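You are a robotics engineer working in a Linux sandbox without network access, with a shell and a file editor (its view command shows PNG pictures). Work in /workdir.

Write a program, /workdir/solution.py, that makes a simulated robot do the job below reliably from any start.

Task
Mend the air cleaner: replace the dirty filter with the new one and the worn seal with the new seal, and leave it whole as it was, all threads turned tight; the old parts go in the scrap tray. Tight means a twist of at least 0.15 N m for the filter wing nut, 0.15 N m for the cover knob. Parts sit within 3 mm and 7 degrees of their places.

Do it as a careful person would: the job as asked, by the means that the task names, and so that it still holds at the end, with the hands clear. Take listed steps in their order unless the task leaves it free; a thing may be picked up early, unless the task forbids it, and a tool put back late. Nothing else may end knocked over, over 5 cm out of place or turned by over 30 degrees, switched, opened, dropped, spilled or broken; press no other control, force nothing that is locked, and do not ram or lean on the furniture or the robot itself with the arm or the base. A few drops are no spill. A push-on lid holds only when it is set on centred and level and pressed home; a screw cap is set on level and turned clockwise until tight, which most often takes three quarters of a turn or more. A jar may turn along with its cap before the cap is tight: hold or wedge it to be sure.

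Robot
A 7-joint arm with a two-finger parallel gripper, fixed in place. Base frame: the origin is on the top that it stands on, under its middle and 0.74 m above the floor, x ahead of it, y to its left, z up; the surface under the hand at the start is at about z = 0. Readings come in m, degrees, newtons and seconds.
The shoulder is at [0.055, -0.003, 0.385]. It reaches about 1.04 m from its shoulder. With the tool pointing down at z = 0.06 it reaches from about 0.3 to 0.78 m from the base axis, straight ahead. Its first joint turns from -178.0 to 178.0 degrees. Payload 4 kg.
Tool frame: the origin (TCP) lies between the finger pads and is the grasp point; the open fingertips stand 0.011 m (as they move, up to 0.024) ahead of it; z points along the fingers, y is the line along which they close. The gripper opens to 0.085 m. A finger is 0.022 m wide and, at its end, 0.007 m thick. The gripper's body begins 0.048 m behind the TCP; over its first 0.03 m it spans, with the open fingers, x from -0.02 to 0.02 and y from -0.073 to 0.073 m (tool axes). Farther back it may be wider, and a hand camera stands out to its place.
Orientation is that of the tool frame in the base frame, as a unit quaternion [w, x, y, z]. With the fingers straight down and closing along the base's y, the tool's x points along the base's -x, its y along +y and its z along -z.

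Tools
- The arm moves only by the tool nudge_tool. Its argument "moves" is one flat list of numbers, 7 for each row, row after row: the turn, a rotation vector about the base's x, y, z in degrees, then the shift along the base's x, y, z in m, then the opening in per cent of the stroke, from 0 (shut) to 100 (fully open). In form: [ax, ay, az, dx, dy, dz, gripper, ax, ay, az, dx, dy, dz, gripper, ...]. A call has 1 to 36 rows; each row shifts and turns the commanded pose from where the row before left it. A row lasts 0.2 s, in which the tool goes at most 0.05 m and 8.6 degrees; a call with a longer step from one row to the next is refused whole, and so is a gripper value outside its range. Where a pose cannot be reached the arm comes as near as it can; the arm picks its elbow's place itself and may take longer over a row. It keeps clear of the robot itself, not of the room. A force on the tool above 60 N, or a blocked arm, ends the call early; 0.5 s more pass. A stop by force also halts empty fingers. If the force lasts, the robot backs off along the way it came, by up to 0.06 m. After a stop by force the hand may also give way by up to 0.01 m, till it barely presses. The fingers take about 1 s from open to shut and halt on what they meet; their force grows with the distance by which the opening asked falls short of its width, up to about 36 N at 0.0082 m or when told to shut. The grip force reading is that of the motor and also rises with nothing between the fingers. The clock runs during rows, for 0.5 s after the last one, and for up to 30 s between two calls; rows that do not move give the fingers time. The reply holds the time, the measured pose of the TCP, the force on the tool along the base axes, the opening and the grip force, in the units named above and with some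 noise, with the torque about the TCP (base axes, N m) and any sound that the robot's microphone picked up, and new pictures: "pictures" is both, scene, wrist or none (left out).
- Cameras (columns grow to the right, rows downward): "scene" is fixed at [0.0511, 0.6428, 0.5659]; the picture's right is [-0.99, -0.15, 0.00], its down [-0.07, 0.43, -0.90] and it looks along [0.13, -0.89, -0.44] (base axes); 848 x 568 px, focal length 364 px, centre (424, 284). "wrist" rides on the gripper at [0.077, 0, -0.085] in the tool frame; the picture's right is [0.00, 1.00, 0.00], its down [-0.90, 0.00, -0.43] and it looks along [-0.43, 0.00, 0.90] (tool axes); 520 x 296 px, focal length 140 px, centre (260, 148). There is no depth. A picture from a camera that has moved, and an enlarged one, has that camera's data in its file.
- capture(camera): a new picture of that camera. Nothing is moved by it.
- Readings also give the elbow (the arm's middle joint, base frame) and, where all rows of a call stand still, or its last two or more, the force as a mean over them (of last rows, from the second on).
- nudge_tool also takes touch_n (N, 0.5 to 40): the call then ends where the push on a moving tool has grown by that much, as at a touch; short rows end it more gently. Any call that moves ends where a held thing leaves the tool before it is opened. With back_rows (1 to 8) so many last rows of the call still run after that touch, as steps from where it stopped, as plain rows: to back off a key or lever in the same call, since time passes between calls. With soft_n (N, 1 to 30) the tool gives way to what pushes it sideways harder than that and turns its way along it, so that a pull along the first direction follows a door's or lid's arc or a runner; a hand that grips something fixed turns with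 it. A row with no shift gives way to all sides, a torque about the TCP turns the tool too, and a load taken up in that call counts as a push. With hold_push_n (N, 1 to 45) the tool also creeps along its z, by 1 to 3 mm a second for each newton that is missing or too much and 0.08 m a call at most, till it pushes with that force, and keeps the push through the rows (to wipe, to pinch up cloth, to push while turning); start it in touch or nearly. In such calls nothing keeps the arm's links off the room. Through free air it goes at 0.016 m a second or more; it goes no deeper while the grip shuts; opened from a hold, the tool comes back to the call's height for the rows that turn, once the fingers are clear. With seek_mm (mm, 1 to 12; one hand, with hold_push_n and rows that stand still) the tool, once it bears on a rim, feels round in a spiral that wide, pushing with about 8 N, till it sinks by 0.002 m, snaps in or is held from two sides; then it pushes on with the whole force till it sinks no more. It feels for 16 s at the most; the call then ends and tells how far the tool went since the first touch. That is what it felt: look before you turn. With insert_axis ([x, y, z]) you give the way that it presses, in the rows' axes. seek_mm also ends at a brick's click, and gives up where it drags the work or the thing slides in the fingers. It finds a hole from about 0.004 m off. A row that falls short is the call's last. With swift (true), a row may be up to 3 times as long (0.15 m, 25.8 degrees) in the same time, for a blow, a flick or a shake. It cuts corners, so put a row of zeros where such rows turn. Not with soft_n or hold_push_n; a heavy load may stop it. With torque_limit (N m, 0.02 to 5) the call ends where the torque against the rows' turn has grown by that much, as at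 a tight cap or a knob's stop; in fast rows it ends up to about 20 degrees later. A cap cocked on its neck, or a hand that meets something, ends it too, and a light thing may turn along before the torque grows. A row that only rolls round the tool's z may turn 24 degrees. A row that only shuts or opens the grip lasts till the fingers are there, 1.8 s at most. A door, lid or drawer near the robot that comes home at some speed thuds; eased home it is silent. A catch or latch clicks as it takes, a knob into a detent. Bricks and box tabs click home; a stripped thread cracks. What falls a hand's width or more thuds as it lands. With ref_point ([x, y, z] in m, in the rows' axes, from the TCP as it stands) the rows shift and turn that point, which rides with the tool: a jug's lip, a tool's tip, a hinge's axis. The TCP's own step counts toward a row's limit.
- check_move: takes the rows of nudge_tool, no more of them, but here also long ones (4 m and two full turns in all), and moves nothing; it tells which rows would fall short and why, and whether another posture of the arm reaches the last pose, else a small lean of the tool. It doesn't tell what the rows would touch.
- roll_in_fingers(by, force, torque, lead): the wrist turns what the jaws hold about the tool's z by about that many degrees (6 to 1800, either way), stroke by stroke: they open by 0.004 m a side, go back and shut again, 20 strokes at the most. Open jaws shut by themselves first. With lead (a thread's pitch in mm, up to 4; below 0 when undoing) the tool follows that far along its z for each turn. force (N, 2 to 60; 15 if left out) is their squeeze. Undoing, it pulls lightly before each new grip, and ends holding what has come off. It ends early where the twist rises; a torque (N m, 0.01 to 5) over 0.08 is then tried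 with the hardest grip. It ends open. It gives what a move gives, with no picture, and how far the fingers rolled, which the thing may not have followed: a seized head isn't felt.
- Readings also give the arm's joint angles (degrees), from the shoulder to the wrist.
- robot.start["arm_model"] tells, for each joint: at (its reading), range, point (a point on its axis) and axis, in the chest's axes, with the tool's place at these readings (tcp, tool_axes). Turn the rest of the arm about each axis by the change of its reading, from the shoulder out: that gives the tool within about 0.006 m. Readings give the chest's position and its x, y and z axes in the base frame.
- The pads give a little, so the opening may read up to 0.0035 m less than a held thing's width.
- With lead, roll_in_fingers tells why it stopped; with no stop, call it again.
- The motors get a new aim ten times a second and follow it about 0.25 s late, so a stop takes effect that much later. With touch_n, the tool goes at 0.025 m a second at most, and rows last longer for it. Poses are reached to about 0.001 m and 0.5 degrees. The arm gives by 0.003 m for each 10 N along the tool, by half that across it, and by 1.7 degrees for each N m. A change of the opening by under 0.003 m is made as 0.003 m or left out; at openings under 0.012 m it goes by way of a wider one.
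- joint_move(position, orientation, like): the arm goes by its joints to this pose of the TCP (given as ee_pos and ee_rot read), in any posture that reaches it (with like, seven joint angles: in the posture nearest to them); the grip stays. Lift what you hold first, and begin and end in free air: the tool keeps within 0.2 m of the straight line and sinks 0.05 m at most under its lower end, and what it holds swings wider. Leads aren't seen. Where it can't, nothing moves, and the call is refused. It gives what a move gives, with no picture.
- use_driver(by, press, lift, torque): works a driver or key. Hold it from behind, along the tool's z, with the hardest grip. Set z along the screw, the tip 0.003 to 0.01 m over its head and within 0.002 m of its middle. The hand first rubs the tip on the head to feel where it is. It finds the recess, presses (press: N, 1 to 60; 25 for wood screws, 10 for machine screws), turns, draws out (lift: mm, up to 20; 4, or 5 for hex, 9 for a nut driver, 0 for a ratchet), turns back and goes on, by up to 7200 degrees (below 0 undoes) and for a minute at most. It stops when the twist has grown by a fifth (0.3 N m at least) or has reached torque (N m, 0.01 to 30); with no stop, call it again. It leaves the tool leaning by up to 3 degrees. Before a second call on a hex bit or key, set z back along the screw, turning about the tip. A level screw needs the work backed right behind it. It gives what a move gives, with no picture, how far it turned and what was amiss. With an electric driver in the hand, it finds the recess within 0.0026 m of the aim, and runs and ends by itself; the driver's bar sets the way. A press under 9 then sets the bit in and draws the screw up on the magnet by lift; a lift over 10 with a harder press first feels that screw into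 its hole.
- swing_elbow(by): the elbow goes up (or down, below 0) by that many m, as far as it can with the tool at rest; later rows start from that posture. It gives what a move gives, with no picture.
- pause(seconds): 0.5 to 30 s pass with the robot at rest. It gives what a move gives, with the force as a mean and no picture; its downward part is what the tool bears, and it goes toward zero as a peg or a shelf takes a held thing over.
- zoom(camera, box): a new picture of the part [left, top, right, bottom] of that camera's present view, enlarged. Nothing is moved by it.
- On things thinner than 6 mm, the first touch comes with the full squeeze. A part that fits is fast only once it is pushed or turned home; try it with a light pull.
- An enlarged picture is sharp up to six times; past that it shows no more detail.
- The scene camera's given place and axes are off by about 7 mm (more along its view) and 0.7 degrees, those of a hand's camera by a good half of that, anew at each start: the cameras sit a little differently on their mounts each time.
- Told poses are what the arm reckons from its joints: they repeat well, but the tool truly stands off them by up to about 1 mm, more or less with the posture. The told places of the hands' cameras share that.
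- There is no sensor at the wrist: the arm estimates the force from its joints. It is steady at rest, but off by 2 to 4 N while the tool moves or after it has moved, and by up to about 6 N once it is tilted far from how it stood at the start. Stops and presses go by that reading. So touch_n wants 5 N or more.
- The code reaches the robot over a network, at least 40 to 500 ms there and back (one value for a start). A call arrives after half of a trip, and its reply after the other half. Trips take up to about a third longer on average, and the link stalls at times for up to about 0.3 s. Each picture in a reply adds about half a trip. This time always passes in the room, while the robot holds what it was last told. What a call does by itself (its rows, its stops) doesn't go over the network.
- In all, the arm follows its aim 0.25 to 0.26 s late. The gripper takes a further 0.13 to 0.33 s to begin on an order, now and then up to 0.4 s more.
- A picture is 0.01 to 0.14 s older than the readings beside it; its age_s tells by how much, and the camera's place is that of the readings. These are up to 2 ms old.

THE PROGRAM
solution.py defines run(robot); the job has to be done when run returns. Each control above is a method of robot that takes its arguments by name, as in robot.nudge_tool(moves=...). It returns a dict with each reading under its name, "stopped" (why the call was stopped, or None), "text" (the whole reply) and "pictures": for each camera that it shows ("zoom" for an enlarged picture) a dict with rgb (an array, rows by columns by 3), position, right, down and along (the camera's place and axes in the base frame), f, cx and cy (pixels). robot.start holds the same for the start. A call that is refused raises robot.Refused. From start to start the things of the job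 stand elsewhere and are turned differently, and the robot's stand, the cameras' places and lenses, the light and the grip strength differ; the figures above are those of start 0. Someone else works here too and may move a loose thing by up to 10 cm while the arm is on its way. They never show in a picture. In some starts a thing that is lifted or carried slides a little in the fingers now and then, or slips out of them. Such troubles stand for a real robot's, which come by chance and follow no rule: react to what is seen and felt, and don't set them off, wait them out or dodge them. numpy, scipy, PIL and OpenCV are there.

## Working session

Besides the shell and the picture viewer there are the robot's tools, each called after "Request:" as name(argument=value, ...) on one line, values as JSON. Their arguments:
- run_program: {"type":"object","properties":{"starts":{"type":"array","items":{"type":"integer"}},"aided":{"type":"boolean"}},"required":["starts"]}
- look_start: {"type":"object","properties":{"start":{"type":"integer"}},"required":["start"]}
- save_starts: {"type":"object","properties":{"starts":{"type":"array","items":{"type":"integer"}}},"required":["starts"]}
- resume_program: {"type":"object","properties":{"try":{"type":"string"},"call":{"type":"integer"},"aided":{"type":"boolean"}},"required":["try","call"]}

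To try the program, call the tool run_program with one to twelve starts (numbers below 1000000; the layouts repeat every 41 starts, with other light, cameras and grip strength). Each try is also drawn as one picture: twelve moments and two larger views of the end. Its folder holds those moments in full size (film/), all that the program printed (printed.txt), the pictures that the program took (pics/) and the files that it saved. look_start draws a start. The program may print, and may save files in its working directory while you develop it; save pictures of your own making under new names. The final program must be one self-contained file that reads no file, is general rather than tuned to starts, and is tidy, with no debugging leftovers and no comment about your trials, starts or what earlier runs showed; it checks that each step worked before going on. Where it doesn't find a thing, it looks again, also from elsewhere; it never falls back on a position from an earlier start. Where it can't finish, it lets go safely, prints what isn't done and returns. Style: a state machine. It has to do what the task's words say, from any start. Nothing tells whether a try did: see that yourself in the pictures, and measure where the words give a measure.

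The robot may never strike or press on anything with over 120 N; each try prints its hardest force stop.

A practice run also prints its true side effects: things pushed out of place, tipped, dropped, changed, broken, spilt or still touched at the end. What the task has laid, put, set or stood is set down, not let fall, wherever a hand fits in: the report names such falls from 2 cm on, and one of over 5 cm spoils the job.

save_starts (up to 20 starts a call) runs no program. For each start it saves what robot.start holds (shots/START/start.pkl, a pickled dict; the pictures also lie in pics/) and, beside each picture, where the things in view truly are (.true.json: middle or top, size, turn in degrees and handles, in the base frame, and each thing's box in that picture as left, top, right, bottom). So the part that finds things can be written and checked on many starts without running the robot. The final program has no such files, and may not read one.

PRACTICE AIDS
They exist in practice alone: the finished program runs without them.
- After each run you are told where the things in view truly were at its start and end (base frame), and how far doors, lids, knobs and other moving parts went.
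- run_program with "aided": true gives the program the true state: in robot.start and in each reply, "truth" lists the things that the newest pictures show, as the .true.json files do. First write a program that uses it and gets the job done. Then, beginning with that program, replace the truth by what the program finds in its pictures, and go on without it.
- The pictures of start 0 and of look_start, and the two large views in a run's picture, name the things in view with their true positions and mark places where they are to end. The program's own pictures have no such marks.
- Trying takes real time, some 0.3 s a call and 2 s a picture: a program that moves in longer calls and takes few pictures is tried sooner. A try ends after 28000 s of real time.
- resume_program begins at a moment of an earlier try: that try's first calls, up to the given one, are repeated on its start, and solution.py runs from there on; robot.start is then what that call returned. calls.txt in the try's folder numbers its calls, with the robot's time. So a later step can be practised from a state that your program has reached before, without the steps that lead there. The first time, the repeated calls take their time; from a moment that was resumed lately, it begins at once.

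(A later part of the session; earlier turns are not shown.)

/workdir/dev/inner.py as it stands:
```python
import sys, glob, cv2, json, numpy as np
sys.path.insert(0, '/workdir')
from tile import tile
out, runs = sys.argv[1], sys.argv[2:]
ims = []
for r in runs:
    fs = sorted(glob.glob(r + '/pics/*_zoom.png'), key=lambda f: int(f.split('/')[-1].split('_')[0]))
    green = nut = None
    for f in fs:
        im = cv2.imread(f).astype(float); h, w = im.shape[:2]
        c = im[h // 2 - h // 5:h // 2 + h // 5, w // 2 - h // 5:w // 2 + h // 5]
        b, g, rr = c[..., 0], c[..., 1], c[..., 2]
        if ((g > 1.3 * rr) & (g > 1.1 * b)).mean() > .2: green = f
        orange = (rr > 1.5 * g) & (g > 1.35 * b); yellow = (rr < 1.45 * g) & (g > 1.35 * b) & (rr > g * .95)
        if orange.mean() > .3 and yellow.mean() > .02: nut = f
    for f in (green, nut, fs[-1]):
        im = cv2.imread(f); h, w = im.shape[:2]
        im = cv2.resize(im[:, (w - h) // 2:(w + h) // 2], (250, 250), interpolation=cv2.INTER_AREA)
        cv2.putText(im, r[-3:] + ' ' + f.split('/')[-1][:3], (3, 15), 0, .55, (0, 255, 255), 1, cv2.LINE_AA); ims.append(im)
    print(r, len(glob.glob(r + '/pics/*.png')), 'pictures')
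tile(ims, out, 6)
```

View /workdir/view/b.jpg

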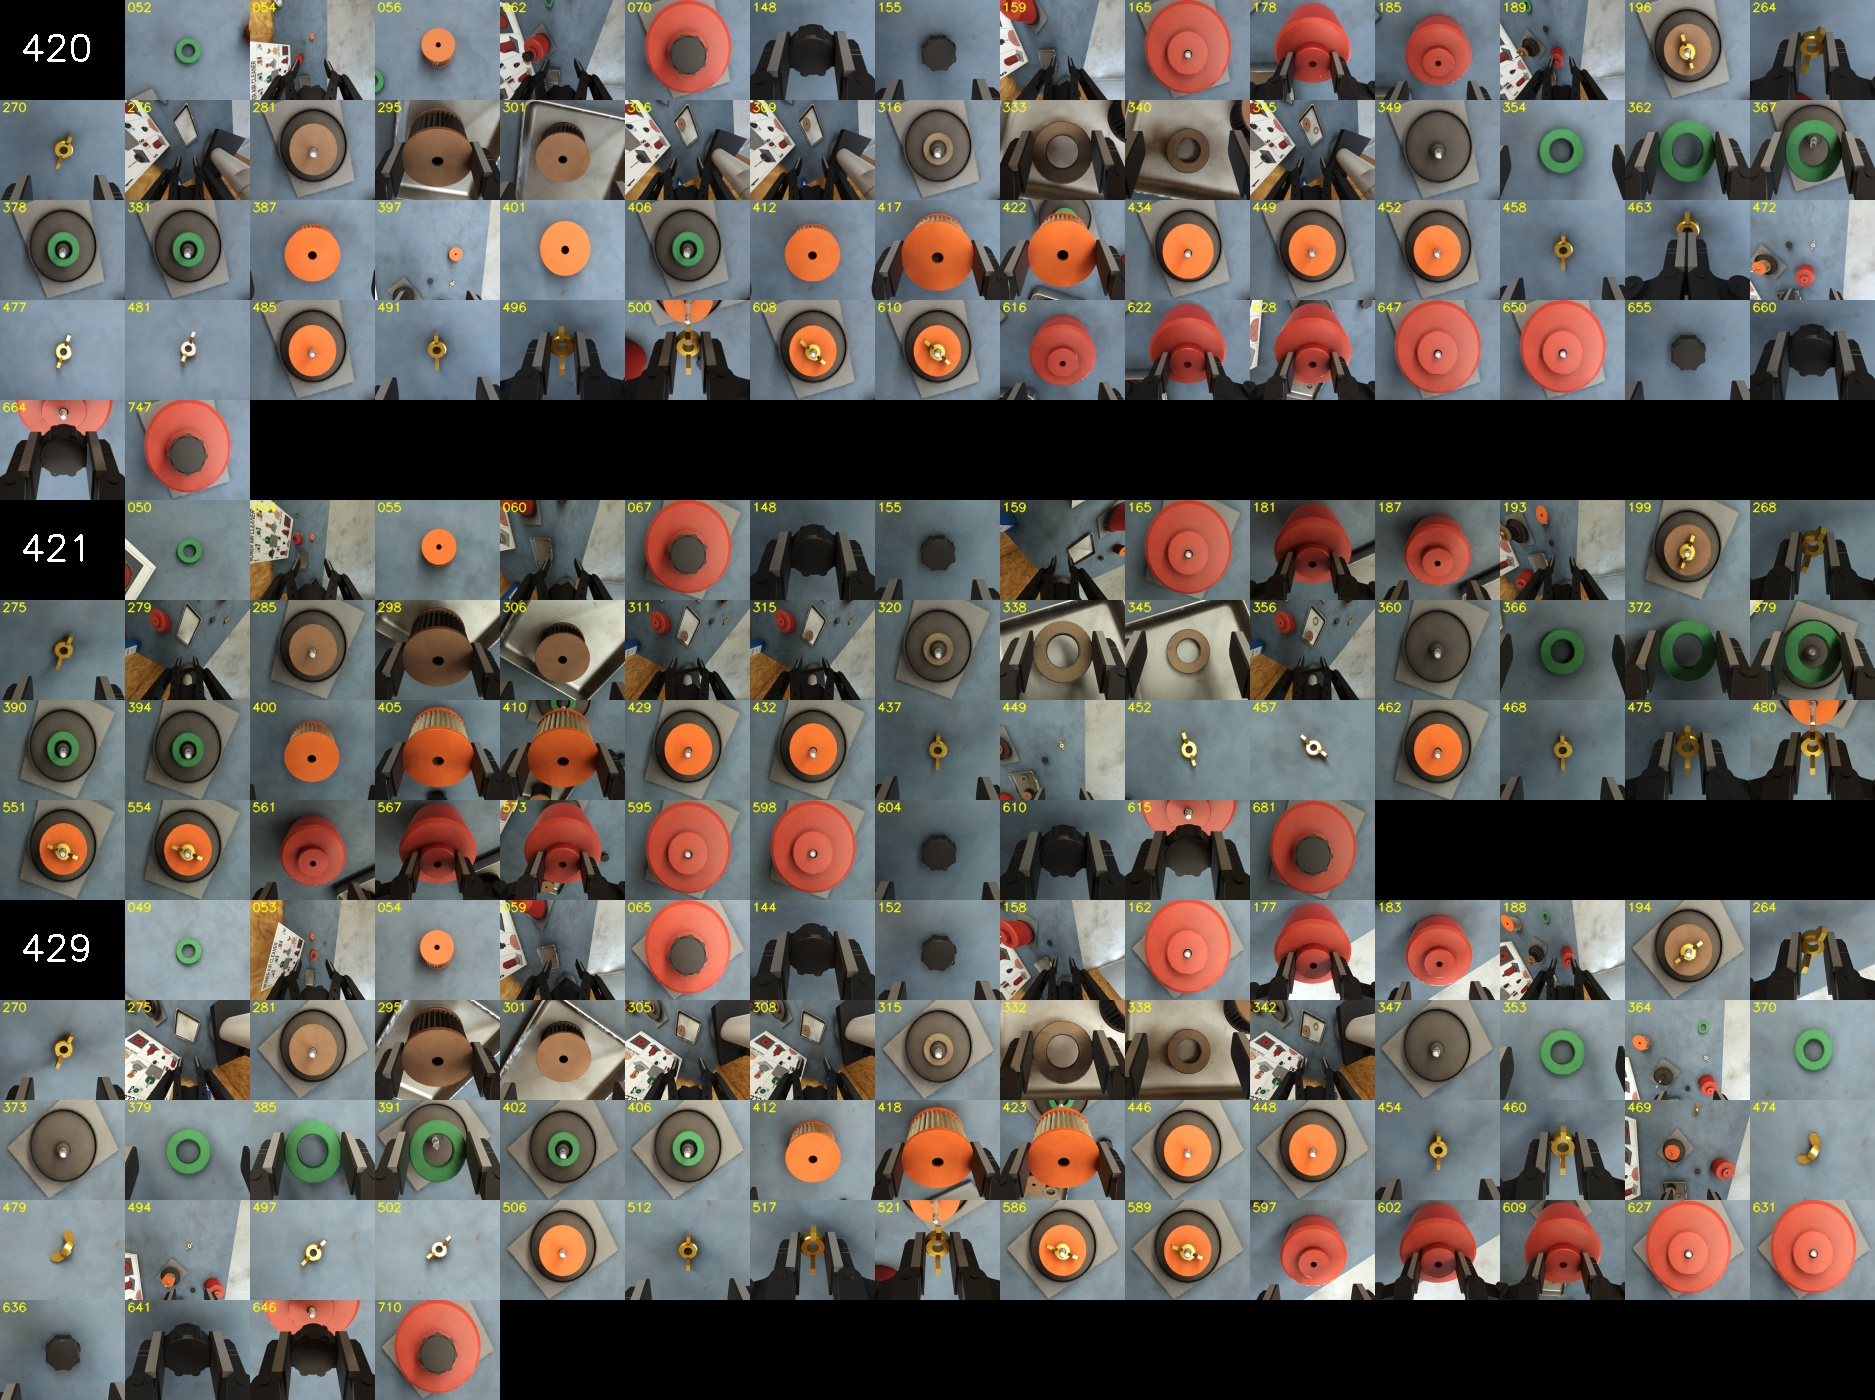

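Request:
run_program(starts=[431,432,433,434,435,436,437,438,439,440,441,442], aided=false)

```text
start 431: the program ran to its end; ended at 1163 s after 563 calls; force stops 0; side effects: none; picture: runs/088_start431/film.png
truly, at the start (base frame, m): air cleaner base middle [0.51, -0.206, 0.069], turned 14.0 degrees; new seal middle [0.852, -0.313, 0.005], turned 166.0 degrees; new filter middle [0.614, -0.322, 0.024], turned 71.0 degrees; air cleaner cover middle [0.51, -0.206, 0.079], turned 14.0 degrees; cover knob middle [0.51, -0.206, 0.139], turned 14.0 degrees; scrap tray top [0.361, -0.05, 0.004], turned -45.0 degrees; scrap tray middle [0.361, -0.05, 0.015], turned -45.0 degrees; air cleaner leaflet middle [0.671, 0.01, 0.133], turned -54.0 degrees
truly, at the end (base frame, m): air cleaner base middle [0.511, -0.206, 0.069], turned 14.0 degrees; air cleaner cover middle [0.511, -0.206, 0.079], turned 13.0 degrees; cover knob middle [0.511, -0.206, 0.139], turned 152.0 degrees; dirty filter middle [0.406, -0.064, 0.028], turned 28.0 degrees; worn seal middle [0.323, -0.011, 0.009], turned -8.0 degrees; scrap tray top [0.361, -0.05, 0.004], turned -45.0 degrees; scrap tray middle [0.361, -0.05, 0.015], turned -45.0 degrees; air cleaner leaflet middle [0.671, 0.01, 0.133], turned -54.0 degrees
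The air cleaner is mended.

start 432: the program ran to its end; ended at 1252 s after 563 calls; force stops 0; side effects: none; picture: runs/088_start432/film.png
truly, at the start (base frame, m): air cleaner base middle [0.589, -0.191, 0.069], turned -40.0 degrees; new seal middle [0.748, -0.429, 0.005], turned 10.0 degrees; new filter middle [0.429, -0.279, 0.024], turned 99.0 degrees; air cleaner cover middle [0.589, -0.191, 0.079], turned -40.0 degrees; cover knob middle [0.589, -0.191, 0.139], turned -40.0 degrees; scrap tray top [0.361, -0.05, 0.004], turned -45.0 degrees; oil bottle middle [0.378, 0.499, 0.109], turned -57.0 degrees; air cleaner leaflet middle [0.698, 0.008, 0.133], turned -52.0 degrees; scrap tray middle [0.361, -0.05, 0.015], turned -45.0 degrees
truly, at the end (base frame, m): air cleaner base middle [0.588, -0.19, 0.069], turned -40.0 degrees; air cleaner cover middle [0.588, -0.189, 0.079], turned -41.0 degrees; cover knob middle [0.588, -0.19, 0.139], turned 114.0 degrees; dirty filter middle [0.406, -0.065, 0.028], turned -31.0 degrees; worn seal middle [0.342, -0.03, 0.009], turned -101.0 degrees; scrap tray top [0.361, -0.05, 0.004], turned -45.0 degrees; air cleaner leaflet middle [0.698, 0.008, 0.133], turned -52.0 degrees; scrap tray middle [0.361, -0.05, 0.015], turned -45.0 degrees
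The air cleaner is mended.

start 433: the program ran to its end; ended at 1484 s after 719 calls; force stops 0; side effects: none; picture: runs/088_start433/film.png
truly, at the start (base frame, m): air cleaner base middle [0.186, -0.471, 0.069], turned -104.0 degrees; new seal middle [0.178, -0.676, 0.005], turned 39.0 degrees; new filter middle [0.002, -0.682, 0.024], turned 126.0 degrees; air cleaner cover middle [0.186, -0.471, 0.079], turned -104.0 degrees; cover knob middle [0.186, -0.471, 0.139], turned -104.0 degrees; scrap tray top [0.22, -0.19, 0.004], turned -90.0 degrees; scrap tray middle [0.22, -0.19, 0.015], turned -90.0 degrees; air cleaner leaflet middle [0.462, -0.585, 0.133], turned -91.0 degrees
truly, at the end (base frame, m): air cleaner base middle [0.187, -0.471, 0.069], turned -104.0 degrees; air cleaner cover middle [0.188, -0.471, 0.079], turned -105.0 degrees; cover knob middle [0.187, -0.471, 0.139], turned 10.0 degrees; dirty filter middle [0.239, -0.236, 0.028], turned -82.0 degrees; worn seal middle [0.219, -0.163, 0.009], turned 165.0 degrees; scrap tray top [0.22, -0.19, 0.004], turned -90.0 degrees; scrap tray middle [0.22, -0.19, 0.015], turned -90.0 degrees; air cleaner leaflet middle [0.462, -0.585, 0.133], turned -91.0 degrees
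The air cleaner is mended.

start 434: the program ran to its end; ended at 1312 s after 656 calls; force stops 0; side effects: none; picture: runs/088_start434/film.png
truly, at the start (base frame, m): air cleaner base middle [0.472, 0.413, 0.069], turned 10.0 degrees; new seal middle [0.476, 0.71, 0.005], turned -163.0 degrees; new filter middle [0.648, 0.592, 0.024], turned 145.0 degrees; air cleaner cover middle [0.472, 0.413, 0.079], turned 10.0 degrees; cover knob middle [0.472, 0.413, 0.139], turned 10.0 degrees; scrap tray top [0.191, 0.29, 0.004], turned 45.0 degrees; scrap tray middle [0.191, 0.29, 0.015], turned 45.0 degrees
truly, at the end (base frame, m): air cleaner base middle [0.471, 0.412, 0.069], turned 9.0 degrees; air cleaner cover middle [0.471, 0.413, 0.079], turned 8.0 degrees; cover knob middle [0.471, 0.412, 0.139], turned 130.0 degrees; dirty filter middle [0.224, 0.324, 0.028], turned 42.0 degrees; worn seal middle [0.157, 0.256, 0.009], turned -41.0 degrees; scrap tray top [0.191, 0.29, 0.004], turned 45.0 degrees; scrap tray middle [0.191, 0.29, 0.015], turned 45.0 degrees
The air cleaner is mended.

start 435: the program ran to its end; ended at 1199 s after 588 calls; force stops 0; side effects: none; picture: runs/088_start435/film.png
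truly, at the start (base frame, m): air cleaner base middle [0.163, 0.548, 0.069], turned -87.0 degrees; new seal middle [0.194, 0.193, 0.005], turned -7.0 degrees; new filter middle [0.297, 0.427, 0.024], turned -178.0 degrees; air cleaner cover middle [0.163, 0.548, 0.079], turned -87.0 degrees; cover knob middle [0.163, 0.548, 0.139], turned -87.0 degrees; scrap tray top [0.22, 0.81, 0.004], turned -90.0 degrees
truly, at the end (base frame, m): air cleaner base middle [0.164, 0.547, 0.069], turned -87.0 degrees; air cleaner cover middle [0.165, 0.546, 0.079], turned -88.0 degrees; cover knob middle [0.164, 0.547, 0.139], turned 23.0 degrees; dirty filter middle [0.219, 0.767, 0.028], turned -88.0 degrees; worn seal middle [0.219, 0.837, 0.009], turned -72.0 degrees; air cleaner leaflet middle [0.456, 0.599, 0.133], turned -94.0 degrees
The air cleaner is mended.

start 436: the program ran to its end; ended at 1168 s after 628 calls; force stops 0; side effects: none; picture: runs/088_start436/film.png
truly, at the start (base frame, m): air cleaner base middle [0.533, -0.116, 0.069], turned 152.0 degrees; new seal middle [0.221, -0.39, 0.005], turned -141.0 degrees; new filter middle [0.429, -0.283, 0.024], turned -54.0 degrees; air cleaner cover middle [0.533, -0.116, 0.079], turned 152.0 degrees; cover knob middle [0.533, -0.116, 0.139], turned 152.0 degrees; scrap tray top [0.81, -0.22, 0.004], turned 180.0 degrees; scrap tray middle [0.81, -0.22, 0.015], turned 180.0 degrees
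truly, at the end (base frame, m): air cleaner base middle [0.533, -0.116, 0.069], turned 152.0 degrees; air cleaner cover middle [0.534, -0.116, 0.079], turned 152.0 degrees; cover knob middle [0.533, -0.116, 0.139], turned -58.0 degrees; dirty filter middle [0.767, -0.24, 0.028], turned 131.0 degrees; worn seal middle [0.863, -0.22, 0.009], turned 165.0 degrees; scrap tray top [0.81, -0.22, 0.004], turned -180.0 degrees
The air cleaner is mended.

start 437: the program ran to its end; ended at 1192 s after 574 calls; force stops 0; side effects: none; picture: runs/088_start437/film.png
truly, at the start (base frame, m): air cleaner base middle [0.529, -0.28, 0.069], turned -68.0 degrees; new seal middle [0.632, -0.565, 0.005], turned 131.0 degrees; new filter middle [0.633, -0.453, 0.024], turned 38.0 degrees; air cleaner cover middle [0.529, -0.28, 0.079], turned -68.0 degrees; cover knob middle [0.529, -0.28, 0.139], turned -68.0 degrees; scrap tray top [0.396, -0.085, 0.004], turned -45.0 degrees; air cleaner leaflet middle [0.673, -0.089, 0.133], turned -47.0 degrees; scrap tray middle [0.396, -0.085, 0.015], turned -45.0 degrees
truly, at the end (base frame, m): air cleaner base middle [0.529, -0.279, 0.069], turned -69.0 degrees; air cleaner cover middle [0.53, -0.279, 0.079], turned -53.0 degrees; cover knob middle [0.529, -0.279, 0.139], turned -131.0 degrees; dirty filter middle [0.415, -0.13, 0.028], turned -73.0 degrees; worn seal middle [0.379, -0.066, 0.009], turned -125.0 degrees; scrap tray top [0.396, -0.085, 0.004], turned -45.0 degrees; air cleaner leaflet middle [0.673, -0.089, 0.133], turned -47.0 degrees; scrap tray middle [0.396, -0.085, 0.015], turned -45.0 degrees
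The air cleaner is mended.

start 438: the program ran to its end; ended at 1142 s after 576 calls; force stops 0; side effects: none; picture: runs/088_start438/film.png
truly, at the start (base frame, m): air cleaner base middle [0.402, 0.076, 0.069], turned 14.0 degrees; new seal middle [0.464, 0.309, 0.005], turned -147.0 degrees; new filter middle [0.711, 0.336, 0.024], turned -44.0 degrees; air cleaner cover middle [0.402, 0.076, 0.079], turned 14.0 degrees; cover knob middle [0.402, 0.076, 0.139], turned 14.0 degrees; scrap tray top [0.19, 0.22, 0.004], turned 0.0 degrees
truly, at the end (base frame, m): air cleaner base middle [0.403, 0.075, 0.069], turned 14.0 degrees; air cleaner cover middle [0.404, 0.075, 0.079], turned 17.0 degrees; cover knob middle [0.403, 0.075, 0.139], turned 129.0 degrees; dirty filter middle [0.242, 0.243, 0.028], turned 54.0 degrees; worn seal middle [0.166, 0.22, 0.009], turned -114.0 degrees; scrap tray top [0.19, 0.22, 0.004], turned 0.0 degrees; scrap tray middle [0.19, 0.22, 0.015], turned 0.0 degrees
The air cleaner is mended.

start 439: the program ran to its end; ended at 1518 s after 776 calls; force stops 0; side effects: none; picture: runs/088_start439/film.png
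truly, at the start (base frame, m): air cleaner base middle [0.661, 0.048, 0.069], turned 158.0 degrees; new seal middle [0.518, -0.124, 0.005], turned -124.0 degrees; new filter middle [0.402, -0.193, 0.024], turned 46.0 degrees; air cleaner cover middle [0.661, 0.048, 0.079], turned 158.0 degrees; cover knob middle [0.661, 0.048, 0.139], turned 158.0 degrees; scrap tray top [0.86, -0.17, 0.004], turned 180.0 degrees
truly, at the end (base frame, m): air cleaner base middle [0.661, 0.049, 0.069], turned 157.0 degrees; air cleaner cover middle [0.662, 0.05, 0.079], turned 153.0 degrees; cover knob middle [0.661, 0.049, 0.139], turned -92.0 degrees; dirty filter middle [0.819, -0.148, 0.028], turned 142.0 degrees; worn seal middle [0.915, -0.172, 0.009], turned 161.0 degrees; scrap tray top [0.86, -0.17, 0.004], turned 180.0 degrees
The air cleaner is mended.

start 440: the program ran to its end; ended at 1434 s after 686 calls; force stops 0; side effects: none; picture: runs/088_start440/film.png
truly, at the start (base frame, m): air cleaner base middle [0.324, 0.188, 0.069], turned -105.0 degrees; new seal middle [0.314, -0.068, 0.005], turned -76.0 degrees; new filter middle [0.241, -0.252, 0.024], turned 50.0 degrees; air cleaner cover middle [0.324, 0.188, 0.079], turned -105.0 degrees; cover knob middle [0.324, 0.188, 0.139], turned -105.0 degrees; scrap tray top [0.587, 0.276, 0.004], turned -135.0 degrees; air cleaner leaflet middle [0.691, -0.024, 0.133], turned -154.0 degrees; scrap tray middle [0.587, 0.276, 0.015], turned -135.0 degrees
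truly, at the end (base frame, m): air cleaner base middle [0.325, 0.188, 0.069], turned -106.0 degrees; air cleaner cover middle [0.324, 0.187, 0.079], turned -109.0 degrees; cover knob middle [0.325, 0.188, 0.139], turned 28.0 degrees; dirty filter middle [0.557, 0.244, 0.028], turned -129.0 degrees; worn seal middle [0.625, 0.312, 0.009], turned -172.0 degrees
The air cleaner is mended.

start 441: the program ran to its end; ended at 1145 s after 569 calls; force stops 0; side effects: none; picture: runs/088_start441/film.png
truly, at the start (base frame, m): air cleaner base middle [0.109, 0.602, 0.069], turned -178.0 degrees; new seal middle [0.167, 0.252, 0.005], turned 44.0 degrees; new filter middle [0.301, 0.367, 0.024], turned -130.0 degrees; air cleaner cover middle [0.109, 0.602, 0.079], turned -178.0 degrees; cover knob middle [0.109, 0.602, 0.139], turned -178.0 degrees; scrap tray top [0.22, 0.81, 0.004], turned -90.0 degrees; air cleaner leaflet middle [0.529, 0.587, 0.133], turned -84.0 degrees
truly, at the end (base frame, m): air cleaner base middle [0.109, 0.602, 0.069], turned -179.0 degrees; air cleaner cover middle [0.108, 0.603, 0.079], turned -178.0 degrees; cover knob middle [0.109, 0.602, 0.139], turned -44.0 degrees; dirty filter middle [0.22, 0.767, 0.028], turned 175.0 degrees; scrap tray middle [0.22, 0.81, 0.015], turned -90.0 degrees
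The air cleaner is mended.

start 442: the program ran to its end; ended at 1283 s after 618 calls; force stops 0; side effects: none; picture: runs/088_start442/film.png
truly, at the start (base frame, m): air cleaner base middle [0.439, -0.365, 0.069], turned -49.0 degrees; new seal middle [0.547, -0.457, 0.005], turned -133.0 degrees; new filter middle [0.647, -0.344, 0.024], turned -93.0 degrees; air cleaner cover middle [0.439, -0.365, 0.079], turned -49.0 degrees; cover knob middle [0.439, -0.365, 0.139], turned -49.0 degrees; scrap tray top [0.361, -0.049, 0.004], turned -45.0 degrees
truly, at the end (base frame, m): air cleaner base middle [0.438, -0.365, 0.069], turned -49.0 degrees; air cleaner cover middle [0.438, -0.365, 0.079], turned -49.0 degrees; cover knob middle [0.438, -0.365, 0.139], turned 87.0 degrees; dirty filter middle [0.377, -0.094, 0.028], turned -36.0 degrees; worn seal middle [0.324, -0.012, 0.009], turned 128.0 degrees; scrap tray middle [0.361, -0.05, 0.015], turned -45.0 degrees; air cleaner leaflet middle [0.614, -0.006, 0.133], turned -40.0 degrees
The air cleaner is mended.
```

```bash
cd /workdir && python dev/inner.py view/a.jpg runs/088_start* && cat dev/audit.py; tail -75 runs/088_start437/calls.txt | tr '\n' ';'; sed -n '/def snug/,/def comes_free/p;/def twist/,/^$/p;/def wind/,/^$/p;/def take_thread/,/^$/p' src/f_job.py
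```

```text
runs/088_start431 64 pictures
runs/088_start432 64 pictures
runs/088_start433 117 pictures
runs/088_start434 69 pictures
runs/088_start435 64 pictures
runs/088_start436 68 pictures
runs/088_start437 64 pictures
runs/088_start438 64 pictures
runs/088_start439 83 pictures
runs/088_start440 73 pictures
runs/088_start441 64 pictures
runs/088_start442 64 pictures
_tighten = Job.tighten
def _yaws(job):
    T = {t["name"]: t["yaw"] for t in job.arm.robot.capture(camera="wrist")["truth"] if "yaw" in t}
    return T.get("air cleaner base"), T.get(_NAMES[job.part.name])
def _audit(self):
    b0 = _S["truth"]["air cleaner base"]["yaw"]
    state = _tighten(self)
    self.close_on(grip_on(self.part, 0))
    b1, p1 = _yaws(self); rows = []; total = 0
    for k in range(30):
        self.wind(-3, self.underside()[2], 3); total += 3
        b, p = _yaws(self); rows.append((wrap(p1 - b1 - p + b), wrap(b1 - b), self.twist()))
        if rows[-1][1] >= 4: break
    _log("AUDIT", [(int(a), int(b), round(t, 2)) for a, b, t in rows])
    moving = [(a, t) for (a0, b0_, _), (a, b, t) in zip([(0, 0, 0)] + rows, rows) if a + b > a0 + b0_ + 1]
    stored = np.mean([t - 0.018 * a for a, t in moving]) if moving else -1
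    print("%s: wound %.0f base %.0f more %.0f sat %.2f left at %.2f" % (self.part.name[-4:], self.wound, wrap(b0 - b1), rows[-1][0], np.mean([t for a, b, t in rows[-2:]]), stored), file=_AUD)
    self.open_hand()
    return state
import io
_AUD = io.StringIO(); Job.tighten = _audit; _run = run
def run(robot):
    _run(robot); print(_AUD.getvalue().strip())
500 1008.0 s nudge_tool;501 1009.7 s nudge_tool;502 1010.0 s zoom;503 1011.9 s nudge_tool;504 1016.6 s nudge_tool;505 1017.9 s nudge_tool;506 1019.7 s swing_elbow;507 1019.9 s zoom;508 1021.9 s nudge_tool;509 1023.4 s nudge_tool;510 1025.5 s nudge_tool;511 1027.5 s nudge_tool;512 1033.9 s nudge_tool;513 1035.2 s nudge_tool;514 1038.8 s nudge_tool;515 1040.8 s nudge_tool;516 1044.3 s nudge_tool;517 1045.8 s nudge_tool;518 1049.5 s nudge_tool;519 1051.8 s nudge_tool;520 1055.4 s nudge_tool;521 1057.2 s nudge_tool;522 1060.8 s nudge_tool;523 1062.9 s nudge_tool;524 1068.6 s nudge_tool;525 1069.9 s nudge_tool;526 1073.5 s nudge_tool;527 1075.2 s nudge_tool;528 1080.4 s nudge_tool;529 1082.0 s nudge_tool;530 1085.4 s nudge_tool;531 1087.1 s nudge_tool;532 1090.7 s nudge_tool;533 1092.0 s nudge_tool;534 1095.5 s nudge_tool;535 1097.2 s nudge_tool;536 1100.8 s nudge_tool;537 1102.3 s nudge_tool;538 1105.8 s nudge_tool;539 1108.3 s nudge_tool;540 1113.7 s nudge_tool;541 1115.9 s nudge_tool;542 1119.4 s nudge_tool;543 1120.9 s nudge_tool;544 1124.4 s nudge_tool;545 1125.7 s nudge_tool;546 1129.2 s nudge_tool;547 1130.8 s nudge_tool;548 1134.3 s nudge_tool;549 1135.6 s nudge_tool;550 1139.3 s nudge_tool;551 1140.8 s nudge_tool;552 1144.4 s nudge_tool;553 1145.7 s nudge_tool;554 1149.2 s nudge_tool;555 1150.7 s nudge_tool;556 1156.4 s nudge_tool;557 1158.1 s nudge_tool;558 1161.6 s nudge_tool;559 1163.2 s nudge_tool;560 1168.9 s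 nudge_tool;561 1170.4 s nudge_tool;562 1174.0 s nudge_tool;563 1175.5 s nudge_tool;564 1177.1 s nudge_tool;565 1178.4 s nudge_tool;566 1179.5 s nudge_tool;567 1180.6 s nudge_tool;568 1182.1 s nudge_tool;569 1183.7 s nudge_tool;570 1183.9 s check_move;571 1185.3 s nudge_tool;572 1188.2 s nudge_tool;573 1188.4 s zoom;574 1191.5 s nudge_tool;    def take_thread(self, middle):
        """Grip the nut or the knob on the stud, at a heading within the strokes' range."""
        part, grip = self.part, grip_on(self.part, 0)
        self.open_hand()
        pose = self.sight_fitted()
        yaw = middle if part is NUT else middle + (68 if self.goal is Goal.STUD else -68)
        hand = Pose(at_height(self.bench.stud, part.seat), rot_z(yaw + wrap(pose.yaw - yaw, part.period))) @ grip
        self.travel(Pose(at_height(hand.p, PASSING_HEIGHT + 0.025), hand.R))
        self.reach_down(hand, 0.025)
        self.close_on(grip)

    def wind(self, angle, level, pace=15, pull=0.0, **guard):
        """Roll the hand about the stud and follow the thread, from the part's underside at `level` on.

    def twist(self):
        return self.arm.twist - np.mean(self.idle_twists)

    def snug(self):
        """Turn on bit by bit.  True once the readings, too noisy one by one, add up to a tight thread."""
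        excess = 0.0
        for step in (6, 3, 3, 3, 3, 3, 3, 3):
            self.wind(-step, self.underside()[2], 3)
            excess = max(0.0, excess + min(self.twist() - TIGHT, 1.5 * TIGHT))
            if excess > 2 * TIGHT:
                return True
        return False

    def rescue_grasps(self, without, anyhow=False):
        """Open the hand for the part as it lies; returns the (cost, tool pose) options that have room.

        They are square to the part and let the wrist turn it upright, or a quarter turn towards that;
        `anyhow` adds all that can just get hold of it.
        """
        part, pose = self.part, self.bench.loose[self.part]
        floor = max(0.0, pose.apply(np.vstack(whole(part).pieces))[:, 2].min())
        middle, width, offsets = pose.apply(waist(part)), part.grip_width, [(0, 0, 0)]
        yaws = (self.square_to(pose) if part is NUT else
                azimuth(pose.R[:, 2]) + np.array([0, 180]) if 25 < pose.tilt < 155 else None)
        mouth_up = pose.tilt > 120 and part in (COVER, NEW_FILTER)
        if mouth_up:
            middle = pose.apply(UP * 0.007)
        elif part is COVER and pose.tilt > 60:
            middle = pose.apply(UP * (COVER_SHOULDER + 0.018))
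        if mouth_up and part is COVER:
            width, offsets = COVER_WALL, [(0, side * (part.radius - COVER_WALL / 2), 0) for side in (1, -1)]
        elif anyhow:
            yaws, offsets = None, [(ahead, 0, 0) for ahead in (0, -0.006)]
        if part is NUT and anyhow:
            width = 2 * part.radius
        self.arm.grip(width + (0.012 if anyhow else 0.022))
        reach = round(middle[2] - floor, 3)
        low = max(0.0015, reach - 0.014) if pose.tilt > 25 else part.grip_level
        options = []
        for lean, offset in itertools.product((LEANS[0], -20, 0, 15, 30, 45, LEANS[1]), offsets):
            grip = pinch(width, low, reach + 0.008, lean).moved(offset)
            for cost, hand in self.grasps(grip, [at_height(middle, floor)], without, yaws):
                wanted = righting_lean(pose.inverse() @ hand)
                left = abs(wanted - np.clip(wanted, *LEANS)) - (100 if mouth_up else max(10, pose.tilt - 80))
                cost += min(6, (max(0, left) / 12) ** 2) + (lean / 60) ** 2 + abs(offset[0]) * 200
                options.append((cost, hand))
        return [option for option in options if option[0] < Bench.BLOCKED]

    def plan_tipping(self, pose):
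        """The tool poses through which the shut fingers push the lying nut on to its foot."""
        solids = self.bench.solids((NUT,))
        if any(solid.beside(pose.p) < 0.045 for solid in solids):
            raise Setback("there is no room to tip the wing nut up")
        across = np.cross(pose.R[:, 0], UP)
        yaw = azimuth(across if across @ pose.R[:, 2] > 0 else -across)
        # A nut that rests on its wings first rolls back on to its side.
        rim = at_height(pose.p, 0) - rot_z(yaw)[:, 0] * 0.0002 * max(0, pose.tilt - 90)
        path = [rim + rot_z(yaw) @ (ahead + PAD_HALF_WIDTH, 0, z + fingertip(0)) for ahead, z in TIPPING_PATH]
        options = [(max(self.bench.awkwardness(Pose(point, tool_axes(heading)), hand_points(0), solids)
                        for point in path) + (wrap(heading - bearing(rim)) / 150) ** 2,
                    Pose(path[0], tool_axes(heading))) for heading in (yaw, yaw + 180)]
        axes = self.easiest(options).R
        return [Pose(point, axes) for point in path]

    def retaking(self, hand):
        """How awkward it is to take the part from the side of its top, once this tool pose has laid it down."""
        top = azimuth((hand @ self.grip.inverse()).R[:, 2])
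        points, solids = hand_points(STROKE), self.bench.solids((self.part,))
        return min(10, *(self.bench.awkwardness(Pose(hand.p, axes), points, solids)
                         for axes in (tool_axes(top, LEANS[0]), tool_axes(top + 180, 45))))

    def clear_way(self):
        """Put in steps that move aside the part which keeps the hand from the one wanted, and bring it back."""
        part, bench = self.part, self.bench
        for other in [*bench.loose, *bench.stack[-1:]]:
            if other is not part and self.rescue_grasps((part, other), anyhow=True):
                home = (Goal.STUD if other in bench.stack and self.goal is Goal.STUD else
                        Goal.TRAY if other in (DIRTY_FILTER, WORN_SEAL) and bench.lies_in_tray(other) else None)
                self.steps[:0] = [(other, Goal.ASIDE)] + ([(part, Goal.ASIDE), (other, home)] if home else [])
                return State.RESCUE if other in bench.loose else State.CHOOSE
        raise Setback(f"there is no room to take the {part.name}")

    # -- The states ---------------------------------------------------------------------------

    def survey(self):
        arm, bench = self.arm, self.bench
        arm.grip(STROKE)
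        arm.go(Pose(polar(np.clip(bearing(arm.aim.p), -90, 90), 0.45, SURVEY_HEIGHT), arm.aim.R), FAST)
        views = self.sweep() if self.setbacks else [self.overview(bearing(arm.aim.p), 0.4, 12)]
        scene = arm.look_from_scene()
        views += self.look_round(bench.spot(COVER, views + [scene])[0])
        spot, score = bench.spot(COVER, views)
        if score < 0.5:
            raise Setback("the air cleaner is not to be found")
        bench.stud = spot
        self.calibrate(at_height(spot, COVER.seat))
        if not self.chart(views, scene) and not self.chart(views + self.sweep(), arm.look_from_scene()):
            raise Setback("the new parts and the tray are not all to be found")
        return State.CHOOSE

    def choose(self):
        bench = self.bench
        if not self.steps or self.patience <= 0:
            return State.WITHDRAW
        part, goal = self.steps[0]
        if part in bench.stack and goal is Goal.STUD:
            return State.TIGHTEN if part.lead else State.CHECK if part is NEW_SEAL else State.PRESS
        if part in bench.stack:
            return State.LOOK_AHEAD
        if part not in bench.loose:
            return State.FIND
        if (goal is Goal.ASIDE and bench.stands_free(part)) or (goal is Goal.TRAY and bench.lies_in_tray(part)):
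            return self.next_step()
        return State.LOOK_AHEAD if bench.stands_free(part) else State.RESCUE

    def look_ahead(self):
        part, bench = self.part, self.bench
        if self.goal is Goal.STUD:
            self.sight_stud()
            self.places = [at_height(bench.stud, part.seat)]
        elif self.goal is Goal.TRAY:
            self.sight_tray()
            self.places = bench.tray_places(part)
        else:
            self.places = [self.free_place()]
        return State.PICK_UP if part in bench.loose else State.UNSCREW if part.lead else State.LIFT_OFF

    def unscrew(self):
        arm, part, middle = self.arm, self.part, self.stroke_middle()
        self.take_thread(middle)
        level, stroke, end = part.seat, 90 - wrap(arm.aim.yaw - middle), part.seat + part.free_run
        for count in range(22):
            if (count == 0 and self.setbacks and self.comes_free(0, level)) or self.comes_free(stroke, level):
                if level < end - 0.003:    # it was loose already, so it sits that much deeper in the fingers
                    self.grip = self.grip.moved(UP * (level - end))
                return State.LIFT_OFF
            self.open_hand()
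            level, stroke = min(level + part.lead * stroke / 360, end + 0.001), 180
            self.wind(-stroke, level)
            self.close_on(grip_on(part, 0))
        raise Setback(f"the {part.name} does not come off")

    def lift_off(self):
        arm, part, bench = self.arm, self.part, self.bench
        if self.grip is None:
            self.open_hand()
            level = max(part.seat, self.sight_fitted().p[2] - 0.004)
            seat = at_height(bench.stud, level)
            grip = self.best_grip(seat, (PAN,))
            hand = self.easiest(self.grasps(grip, [seat], (PAN,)))
            self.travel(Pose(at_height(hand.p, PASSING_HEIGHT + self.lowest(hand)), hand.R))
            self.reach_down(hand, part.height - part.grip_level + 0.008)
            self.close_on(grip)
        start, load = arm.aim, arm.load
        freed, clear = (self.held_at(at_height(bench.stud, z)) for z in (self.underside()[2] + 0.025, PASSING_HEIGHT))
        if arm.feel(freed, 0.002, 40 if part.squeeze else 8) or arm.load > load + 8 or arm.feel(clear, 0.005, 10):
            arm.feel(start, SLOW)
            raise Setback(f"the {part.name} catches on the stud")
        bench.stack.remove(part)
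        if not self.holding():
            raise Setback(f"the {part.name} did not come with the fingers")
        return State.SET_DOWN

    def pick_up(self):
        arm, part, bench = self.arm, self.part, self.bench
        self.open_hand(0.025)
        for _ in range(3):
            pose = bench.loose[part]
            grip = self.best_grip(pose.p, (part,))
            options = self.grasps(grip, [pose.p], (part,), self.square_to(pose))
            if min(cost for cost, _ in options) >= Bench.BLOCKED or self.setbacks % 4 == 3:
                return State.RESCUE
            hand = self.easiest(options)
            self.travel(hand.moved(UP * (part.height - part.grip_level + 0.05)))
            found, sure = self.measure_loose(part, at_height(pose.p, 0))
            if sure < SURE:
                break
            bench.loose[part] = found
            turn = wrap(found.yaw - hand.yaw, part.period) if part.period else 0
            if apart(found.p, pose.p) < 0.012 and abs(turn) < 25:
                self.reach_down(Pose(found.p, rot_z(hand.yaw + turn)) @ grip, part.height - part.grip_level + 0.008)
                self.close_on(grip)
                del bench.loose[part]
                arm.go(arm.aim.moved(UP * 0.02), GENTLE)
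                self.check_hold(fresh=True)
                return State.FIT if self.goal is Goal.STUD else State.SET_DOWN
        raise Setback(f"the {part.name} is not where it was")

    def free_place(self):
        """A place on the bench for the part, which has just been seen to be free."""
        bench, part, rejected = self.bench, self.part, []
        for _ in range(5):
            place = bench.parking(part, bench.stud, rejected)[0]
            self.peek(place)
            view = self.arm.look().without(bench.solids())
            patch = Grid(place, part.radius + 0.03, 0.004)
            pixels, inside = view.project(patch.points()), patch.distance(place) < part.radius + 0.03
            if sample(view.bench_top(), pixels)[inside].sum() > 0.9 * sample(view.clear, pixels)[inside].sum():
                return place
            rejected.append(place)
        raise Setback(f"there is no room for the {part.name}")

    def set_down(self):
        arm, part = self.arm, self.part
        hand = self.easiest(self.grasps(self.grip, self.places, (part,)))
        place = (hand @ self.grip.inverse()).p
        self.travel(hand.moved(UP * 0.04))
        self.check_hold()
        arm.settle(self.held_at(place + UP * 0.03))
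        if not arm.feel(self.held_at(place + UP * 0.004), 0.004):
            arm.go(self.held_at(place - UP * 0.0015), CREEP, touch_n=5)
        if self.underside()[2] > place[2] + 0.006:
            raise Setback(f"something is in the way of the {part.name}")
        self.open_hand(0.014)
        self.bench.loose[part] = Pose(place, rot_z(arm.aim.yaw))
        arm.go(arm.aim.moved(UP * (part.height - part.grip_level + 0.05)), CARRY)
        return State.CHECK

    def fit(self):
        arm, part, bench = self.arm, self.part, self.bench
        seat = at_height(bench.stud, part.seat)
        yaw = self.stroke_middle() + 90 if part.lead else self.easiest(self.grasps(self.grip, [seat], (PAN,))).yaw
        self.travel(self.held_at(at_height(seat, PASSING_HEIGHT), yaw))
        self.check_hold()
        arm.settle(self.held_at(at_height(seat, STUD_TIP + 0.004)))
        rest = seat + UP * part.free_run
        slack = 0.008 if part is NEW_SEAL else 0.0015 if part.lead else 0.003
        for _ in range(2):
            if not arm.feel(self.held_at(rest + UP * 0.003), SLOW) and part is not NEW_SEAL:
                arm.feel(self.held_at(rest - UP * 0.003), CREEP, 5)
            if self.underside()[2] < rest[2] + slack or part is NEW_SEAL:
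                break
            arm.seek()
            rest = at_height(self.underside(), rest[2])
        if self.underside()[2] > rest[2] + max(slack, 0.004):
            raise Setback(f"the {part.name} does not go on")
        if part.lead:
            bench.stud = at_height(self.underside(), 0)
            if (self.comes_free(-180, self.underside()[2] - 0.001, 7.5)
                    and not arm.feel(arm.aim.moved(UP * 0.01), 0.002, 8)):
                raise Setback(f"the thread of the {part.name} does not take")
            self.wound = 180
        bench.stack.append(part)
        self.open_hand(0.02 if part.lead else 0.014)
        if part.lead:
            self.wind(180, part.seat)
            self.close_on(grip_on(part, 0))
        return State.CHOOSE

    def press(self):
        """Push the filter or the cover home with the fingertips; the filter takes the seal with it, level."""
        arm, part = self.arm, self.part
        self.rise()
        if self.setbacks:
            self.sight_fitted()
        tips = Pose(at_height(self.bench.stud, part.seat + part.height + fingertip(PRESS_OPENING)),
                    tool_axes(self.stroke_middle()))
        self.travel(Pose(at_height(tips.p, PASSING_HEIGHT + self.lowest(tips)), tips.R))
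        arm.grip(PRESS_OPENING)
        arm.settle(tips.moved(UP * (part.free_run + 0.01)))
        for depth in (0.004, 0.009, 0.013, 0.017) if part.free_run else (0.003,):
            arm.go(tips.moved(-UP * depth), CREEP)
            height = arm.pose.p[2] - tips.p[2]
            arm.let_up(tips.moved(UP * (max(height, 0) + 0.003)))
            if height < 0.001:
                break
        if abs(height) > 0.0015:
            raise Setback(f"the {part.name} does not go home")
        return State.CHECK

    def tighten(self):
        arm, part, middle = self.arm, self.part, self.stroke_middle()
        if self.grip is None:
            self.take_thread(middle)
        thread = 360 * part.free_run / part.lead
        for _ in range(30):
            before = wrap(arm.aim.yaw - middle)
            pace = 15 if 0 < self.wound < thread - 540 else 7.5
            stopped = self.wind(-before - 90, part.seat + 0.0003, pace, torque_limit=SEATING)
            tight = (stopped or self.twist() > SEATING) and self.snug()
            after = wrap(arm.aim.yaw - middle)
            self.wound += before - after
            self.open_hand()
            if tight:
                if self.wound < 0.6 * thread:
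                    raise Setback(f"the {part.name} binds before it is down")
                return State.CHECK
            self.wind(180 if after < -75 else 0, part.seat)
            self.close_on(grip_on(part, 0))
        raise Setback(f"the {part.name} does not get tight")

    def check(self):
        part, bench = self.part, self.bench
        if self.goal is Goal.STUD:
            self.rise()
            self.sight_fitted()
            return self.next_step()
        pose, sure = self.measure_loose(part, bench.loose[part].p)
        if sure < SURE:
            raise Setback(f"the {part.name} is not where it was set down")
        bench.loose[part] = pose
        if self.goal is Goal.TRAY:
            self.sight_tray()
        return State.CHOOSE

    def recover(self):
        arm, part, bench = self.arm, self.part, self.bench
        if bench.tray is None:
            return State.SURVEY
        if self.lifts_clear():
            return State.LAY_ASIDE
        if self.grip is not None and not (self.holding() and part in bench.stack):
            self.lose(self.underside())
        elif part in bench.loose:
            self.lose(bench.loose[part].p)
        self.open_hand(0.03)
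        self.rise()
        if part in bench.stack and self.goal is Goal.STUD and self.setbacks % 3 == 0:
            again = [(NEW_SEAL, Goal.ASIDE), (NEW_SEAL, Goal.STUD)] if part is NEW_FILTER else []
            self.steps[:0] = [(part, Goal.ASIDE), *again]
        return State.CHOOSE

    def find(self):
        part, bench, near = self.part, self.bench, self.last_place
        perches = [at_height(pose.p, 0) for pose in bench.loose.values()]
        places = self.search(part, near, perches)
        if apart(near, bench.stud) < PAN.radius:
            self.peek(bench.stud)
            if self.on_stud(self.arm.close_up(at_height(bench.stud, 0.06), 0.07)):
                bench.stack.append(part)
                return State.CHOOSE
            places = itertools.chain([bench.stud], places)
        for place in places:
            pose = None
            with contextlib.suppress(Setback):
                pose = self.sight_fallen(place)
            if pose is None:
                continue
            if part is NEW_FILTER and 60 < pose.tilt < 120 and pose.R[:2, 2] @ self.laid_axis[:2] < 0:
                pose = pose @ Pose(UP * part.height, rot_y(180))    # its two ends look alike from the side
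            if pose.tilt < 8 and apart(pose.p, bench.stud) < 0.004:
                bench.stack.append(part)
            else:
                bench.loose[part] = pose
            return State.CHOOSE
        self.patience -= PATIENCE // 4
        raise Setback(f"the {part.name} is not to be found")

    def rescue(self):
        arm, part, bench = self.arm, self.part, self.bench
        self.setbacks, self.patience = self.setbacks + 1, self.patience - 1
        pose, self.trouble = bench.loose[part], f"the {part.name} does not stand free and upright"
        if part is NUT and pose.tilt > 60:
            with contextlib.suppress(Setback):
                self.push = self.plan_tipping(pose)
                return State.TIP_UP
            # Lying in a tight place, it is moved as if it stood, with the pads flat on its wings.
            middle, floor = pose.apply(waist(part)), pose.apply(np.vstack(part.pieces))[:, 2].min()
            pose = bench.loose[part] = Pose(at_height(middle, floor), rot_z(azimuth(pose.R[:, 0])))
        options = self.rescue_grasps((part,)) or self.rescue_grasps((part,), anyhow=True)
        if not options:
            return self.clear_way()
        hand = self.easiest(options)
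        self.travel(hand.moved(UP * (part.height + 0.02)))
        self.reach_down(hand, part.height + 0.01, 0.008)
        self.close_on(pose.inverse() @ arm.pose, anyhow=True)
        if arm.feel(arm.aim.moved(0.03 * (pose.R[:, 2] if part is COVER and pose.tilt < 45 else UP)), SLOW, 10):
            self.open_hand()
            raise Setback(f"the {part.name} is stuck")
        del bench.loose[part]
        return State.LAY_ASIDE

    def tip_up(self):
        arm, (start, *push) = self.arm, self.push
        arm.grip(0)
        self.travel(start.moved(UP * 0.03))
        self.reach_down(start, 0.015)
        arm.settle(start)
        self.lose(self.bench.loose[NUT].p)
        arm.glide(push, 0.0015)
        self.rise()
        self.open_hand()
        return State.CHOOSE

    def lay_aside(self):
        arm, part = self.arm, self.part
        leaning = Pose(np.zeros(3), tool_axes(0, np.clip(righting_lean(self.grip), *LEANS)))
        load, options = leaning @ self.grip.inverse(), []
        laying = leaning.moved(at_height(-load.apply(UP * part.height / 2), self.lowest(leaning)))
        for rank, place in enumerate(self.bench.parking(part, arm.pose.p)):
            options += [(cost + 0.3 * rank + (self.retaking(hand) if load.tilt > 45 else 0), hand)
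                        for cost, hand in self.grasps(laying, [place], (part,))]
        hand = self.easiest(options)
        self.travel(hand.moved(UP * 0.035))
        arm.feel(hand.moved(-UP * 0.012), 0.002)
        arm.grip(self.held_width + 0.02)
        load = hand @ self.grip.inverse()
        self.lose(load.apply(UP * part.height / 2))
        self.laid_axis = load.R[:, 2]
        arm.go(arm.aim.moved(-0.04 * arm.aim.R[:, 2]), GENTLE)
        self.rise()
        return State.CHOOSE

    def withdraw(self):
        arm = self.arm
        if self.lifts_clear():
            try:
                self.lay_aside()
            except (Setback, arm.robot.Refused):
                with contextlib.suppress(Setback):
                    arm.feel(Pose(at_height(arm.aim.p, 0), arm.aim.R), SLOW)
        if self.steps:
            arm.grip(min(arm.width + 0.02, STROKE))
        self.grip = None
        self.rise(OVERHEAD)
        return State.DONE


def run(robot):
    Job(robot).run()
```

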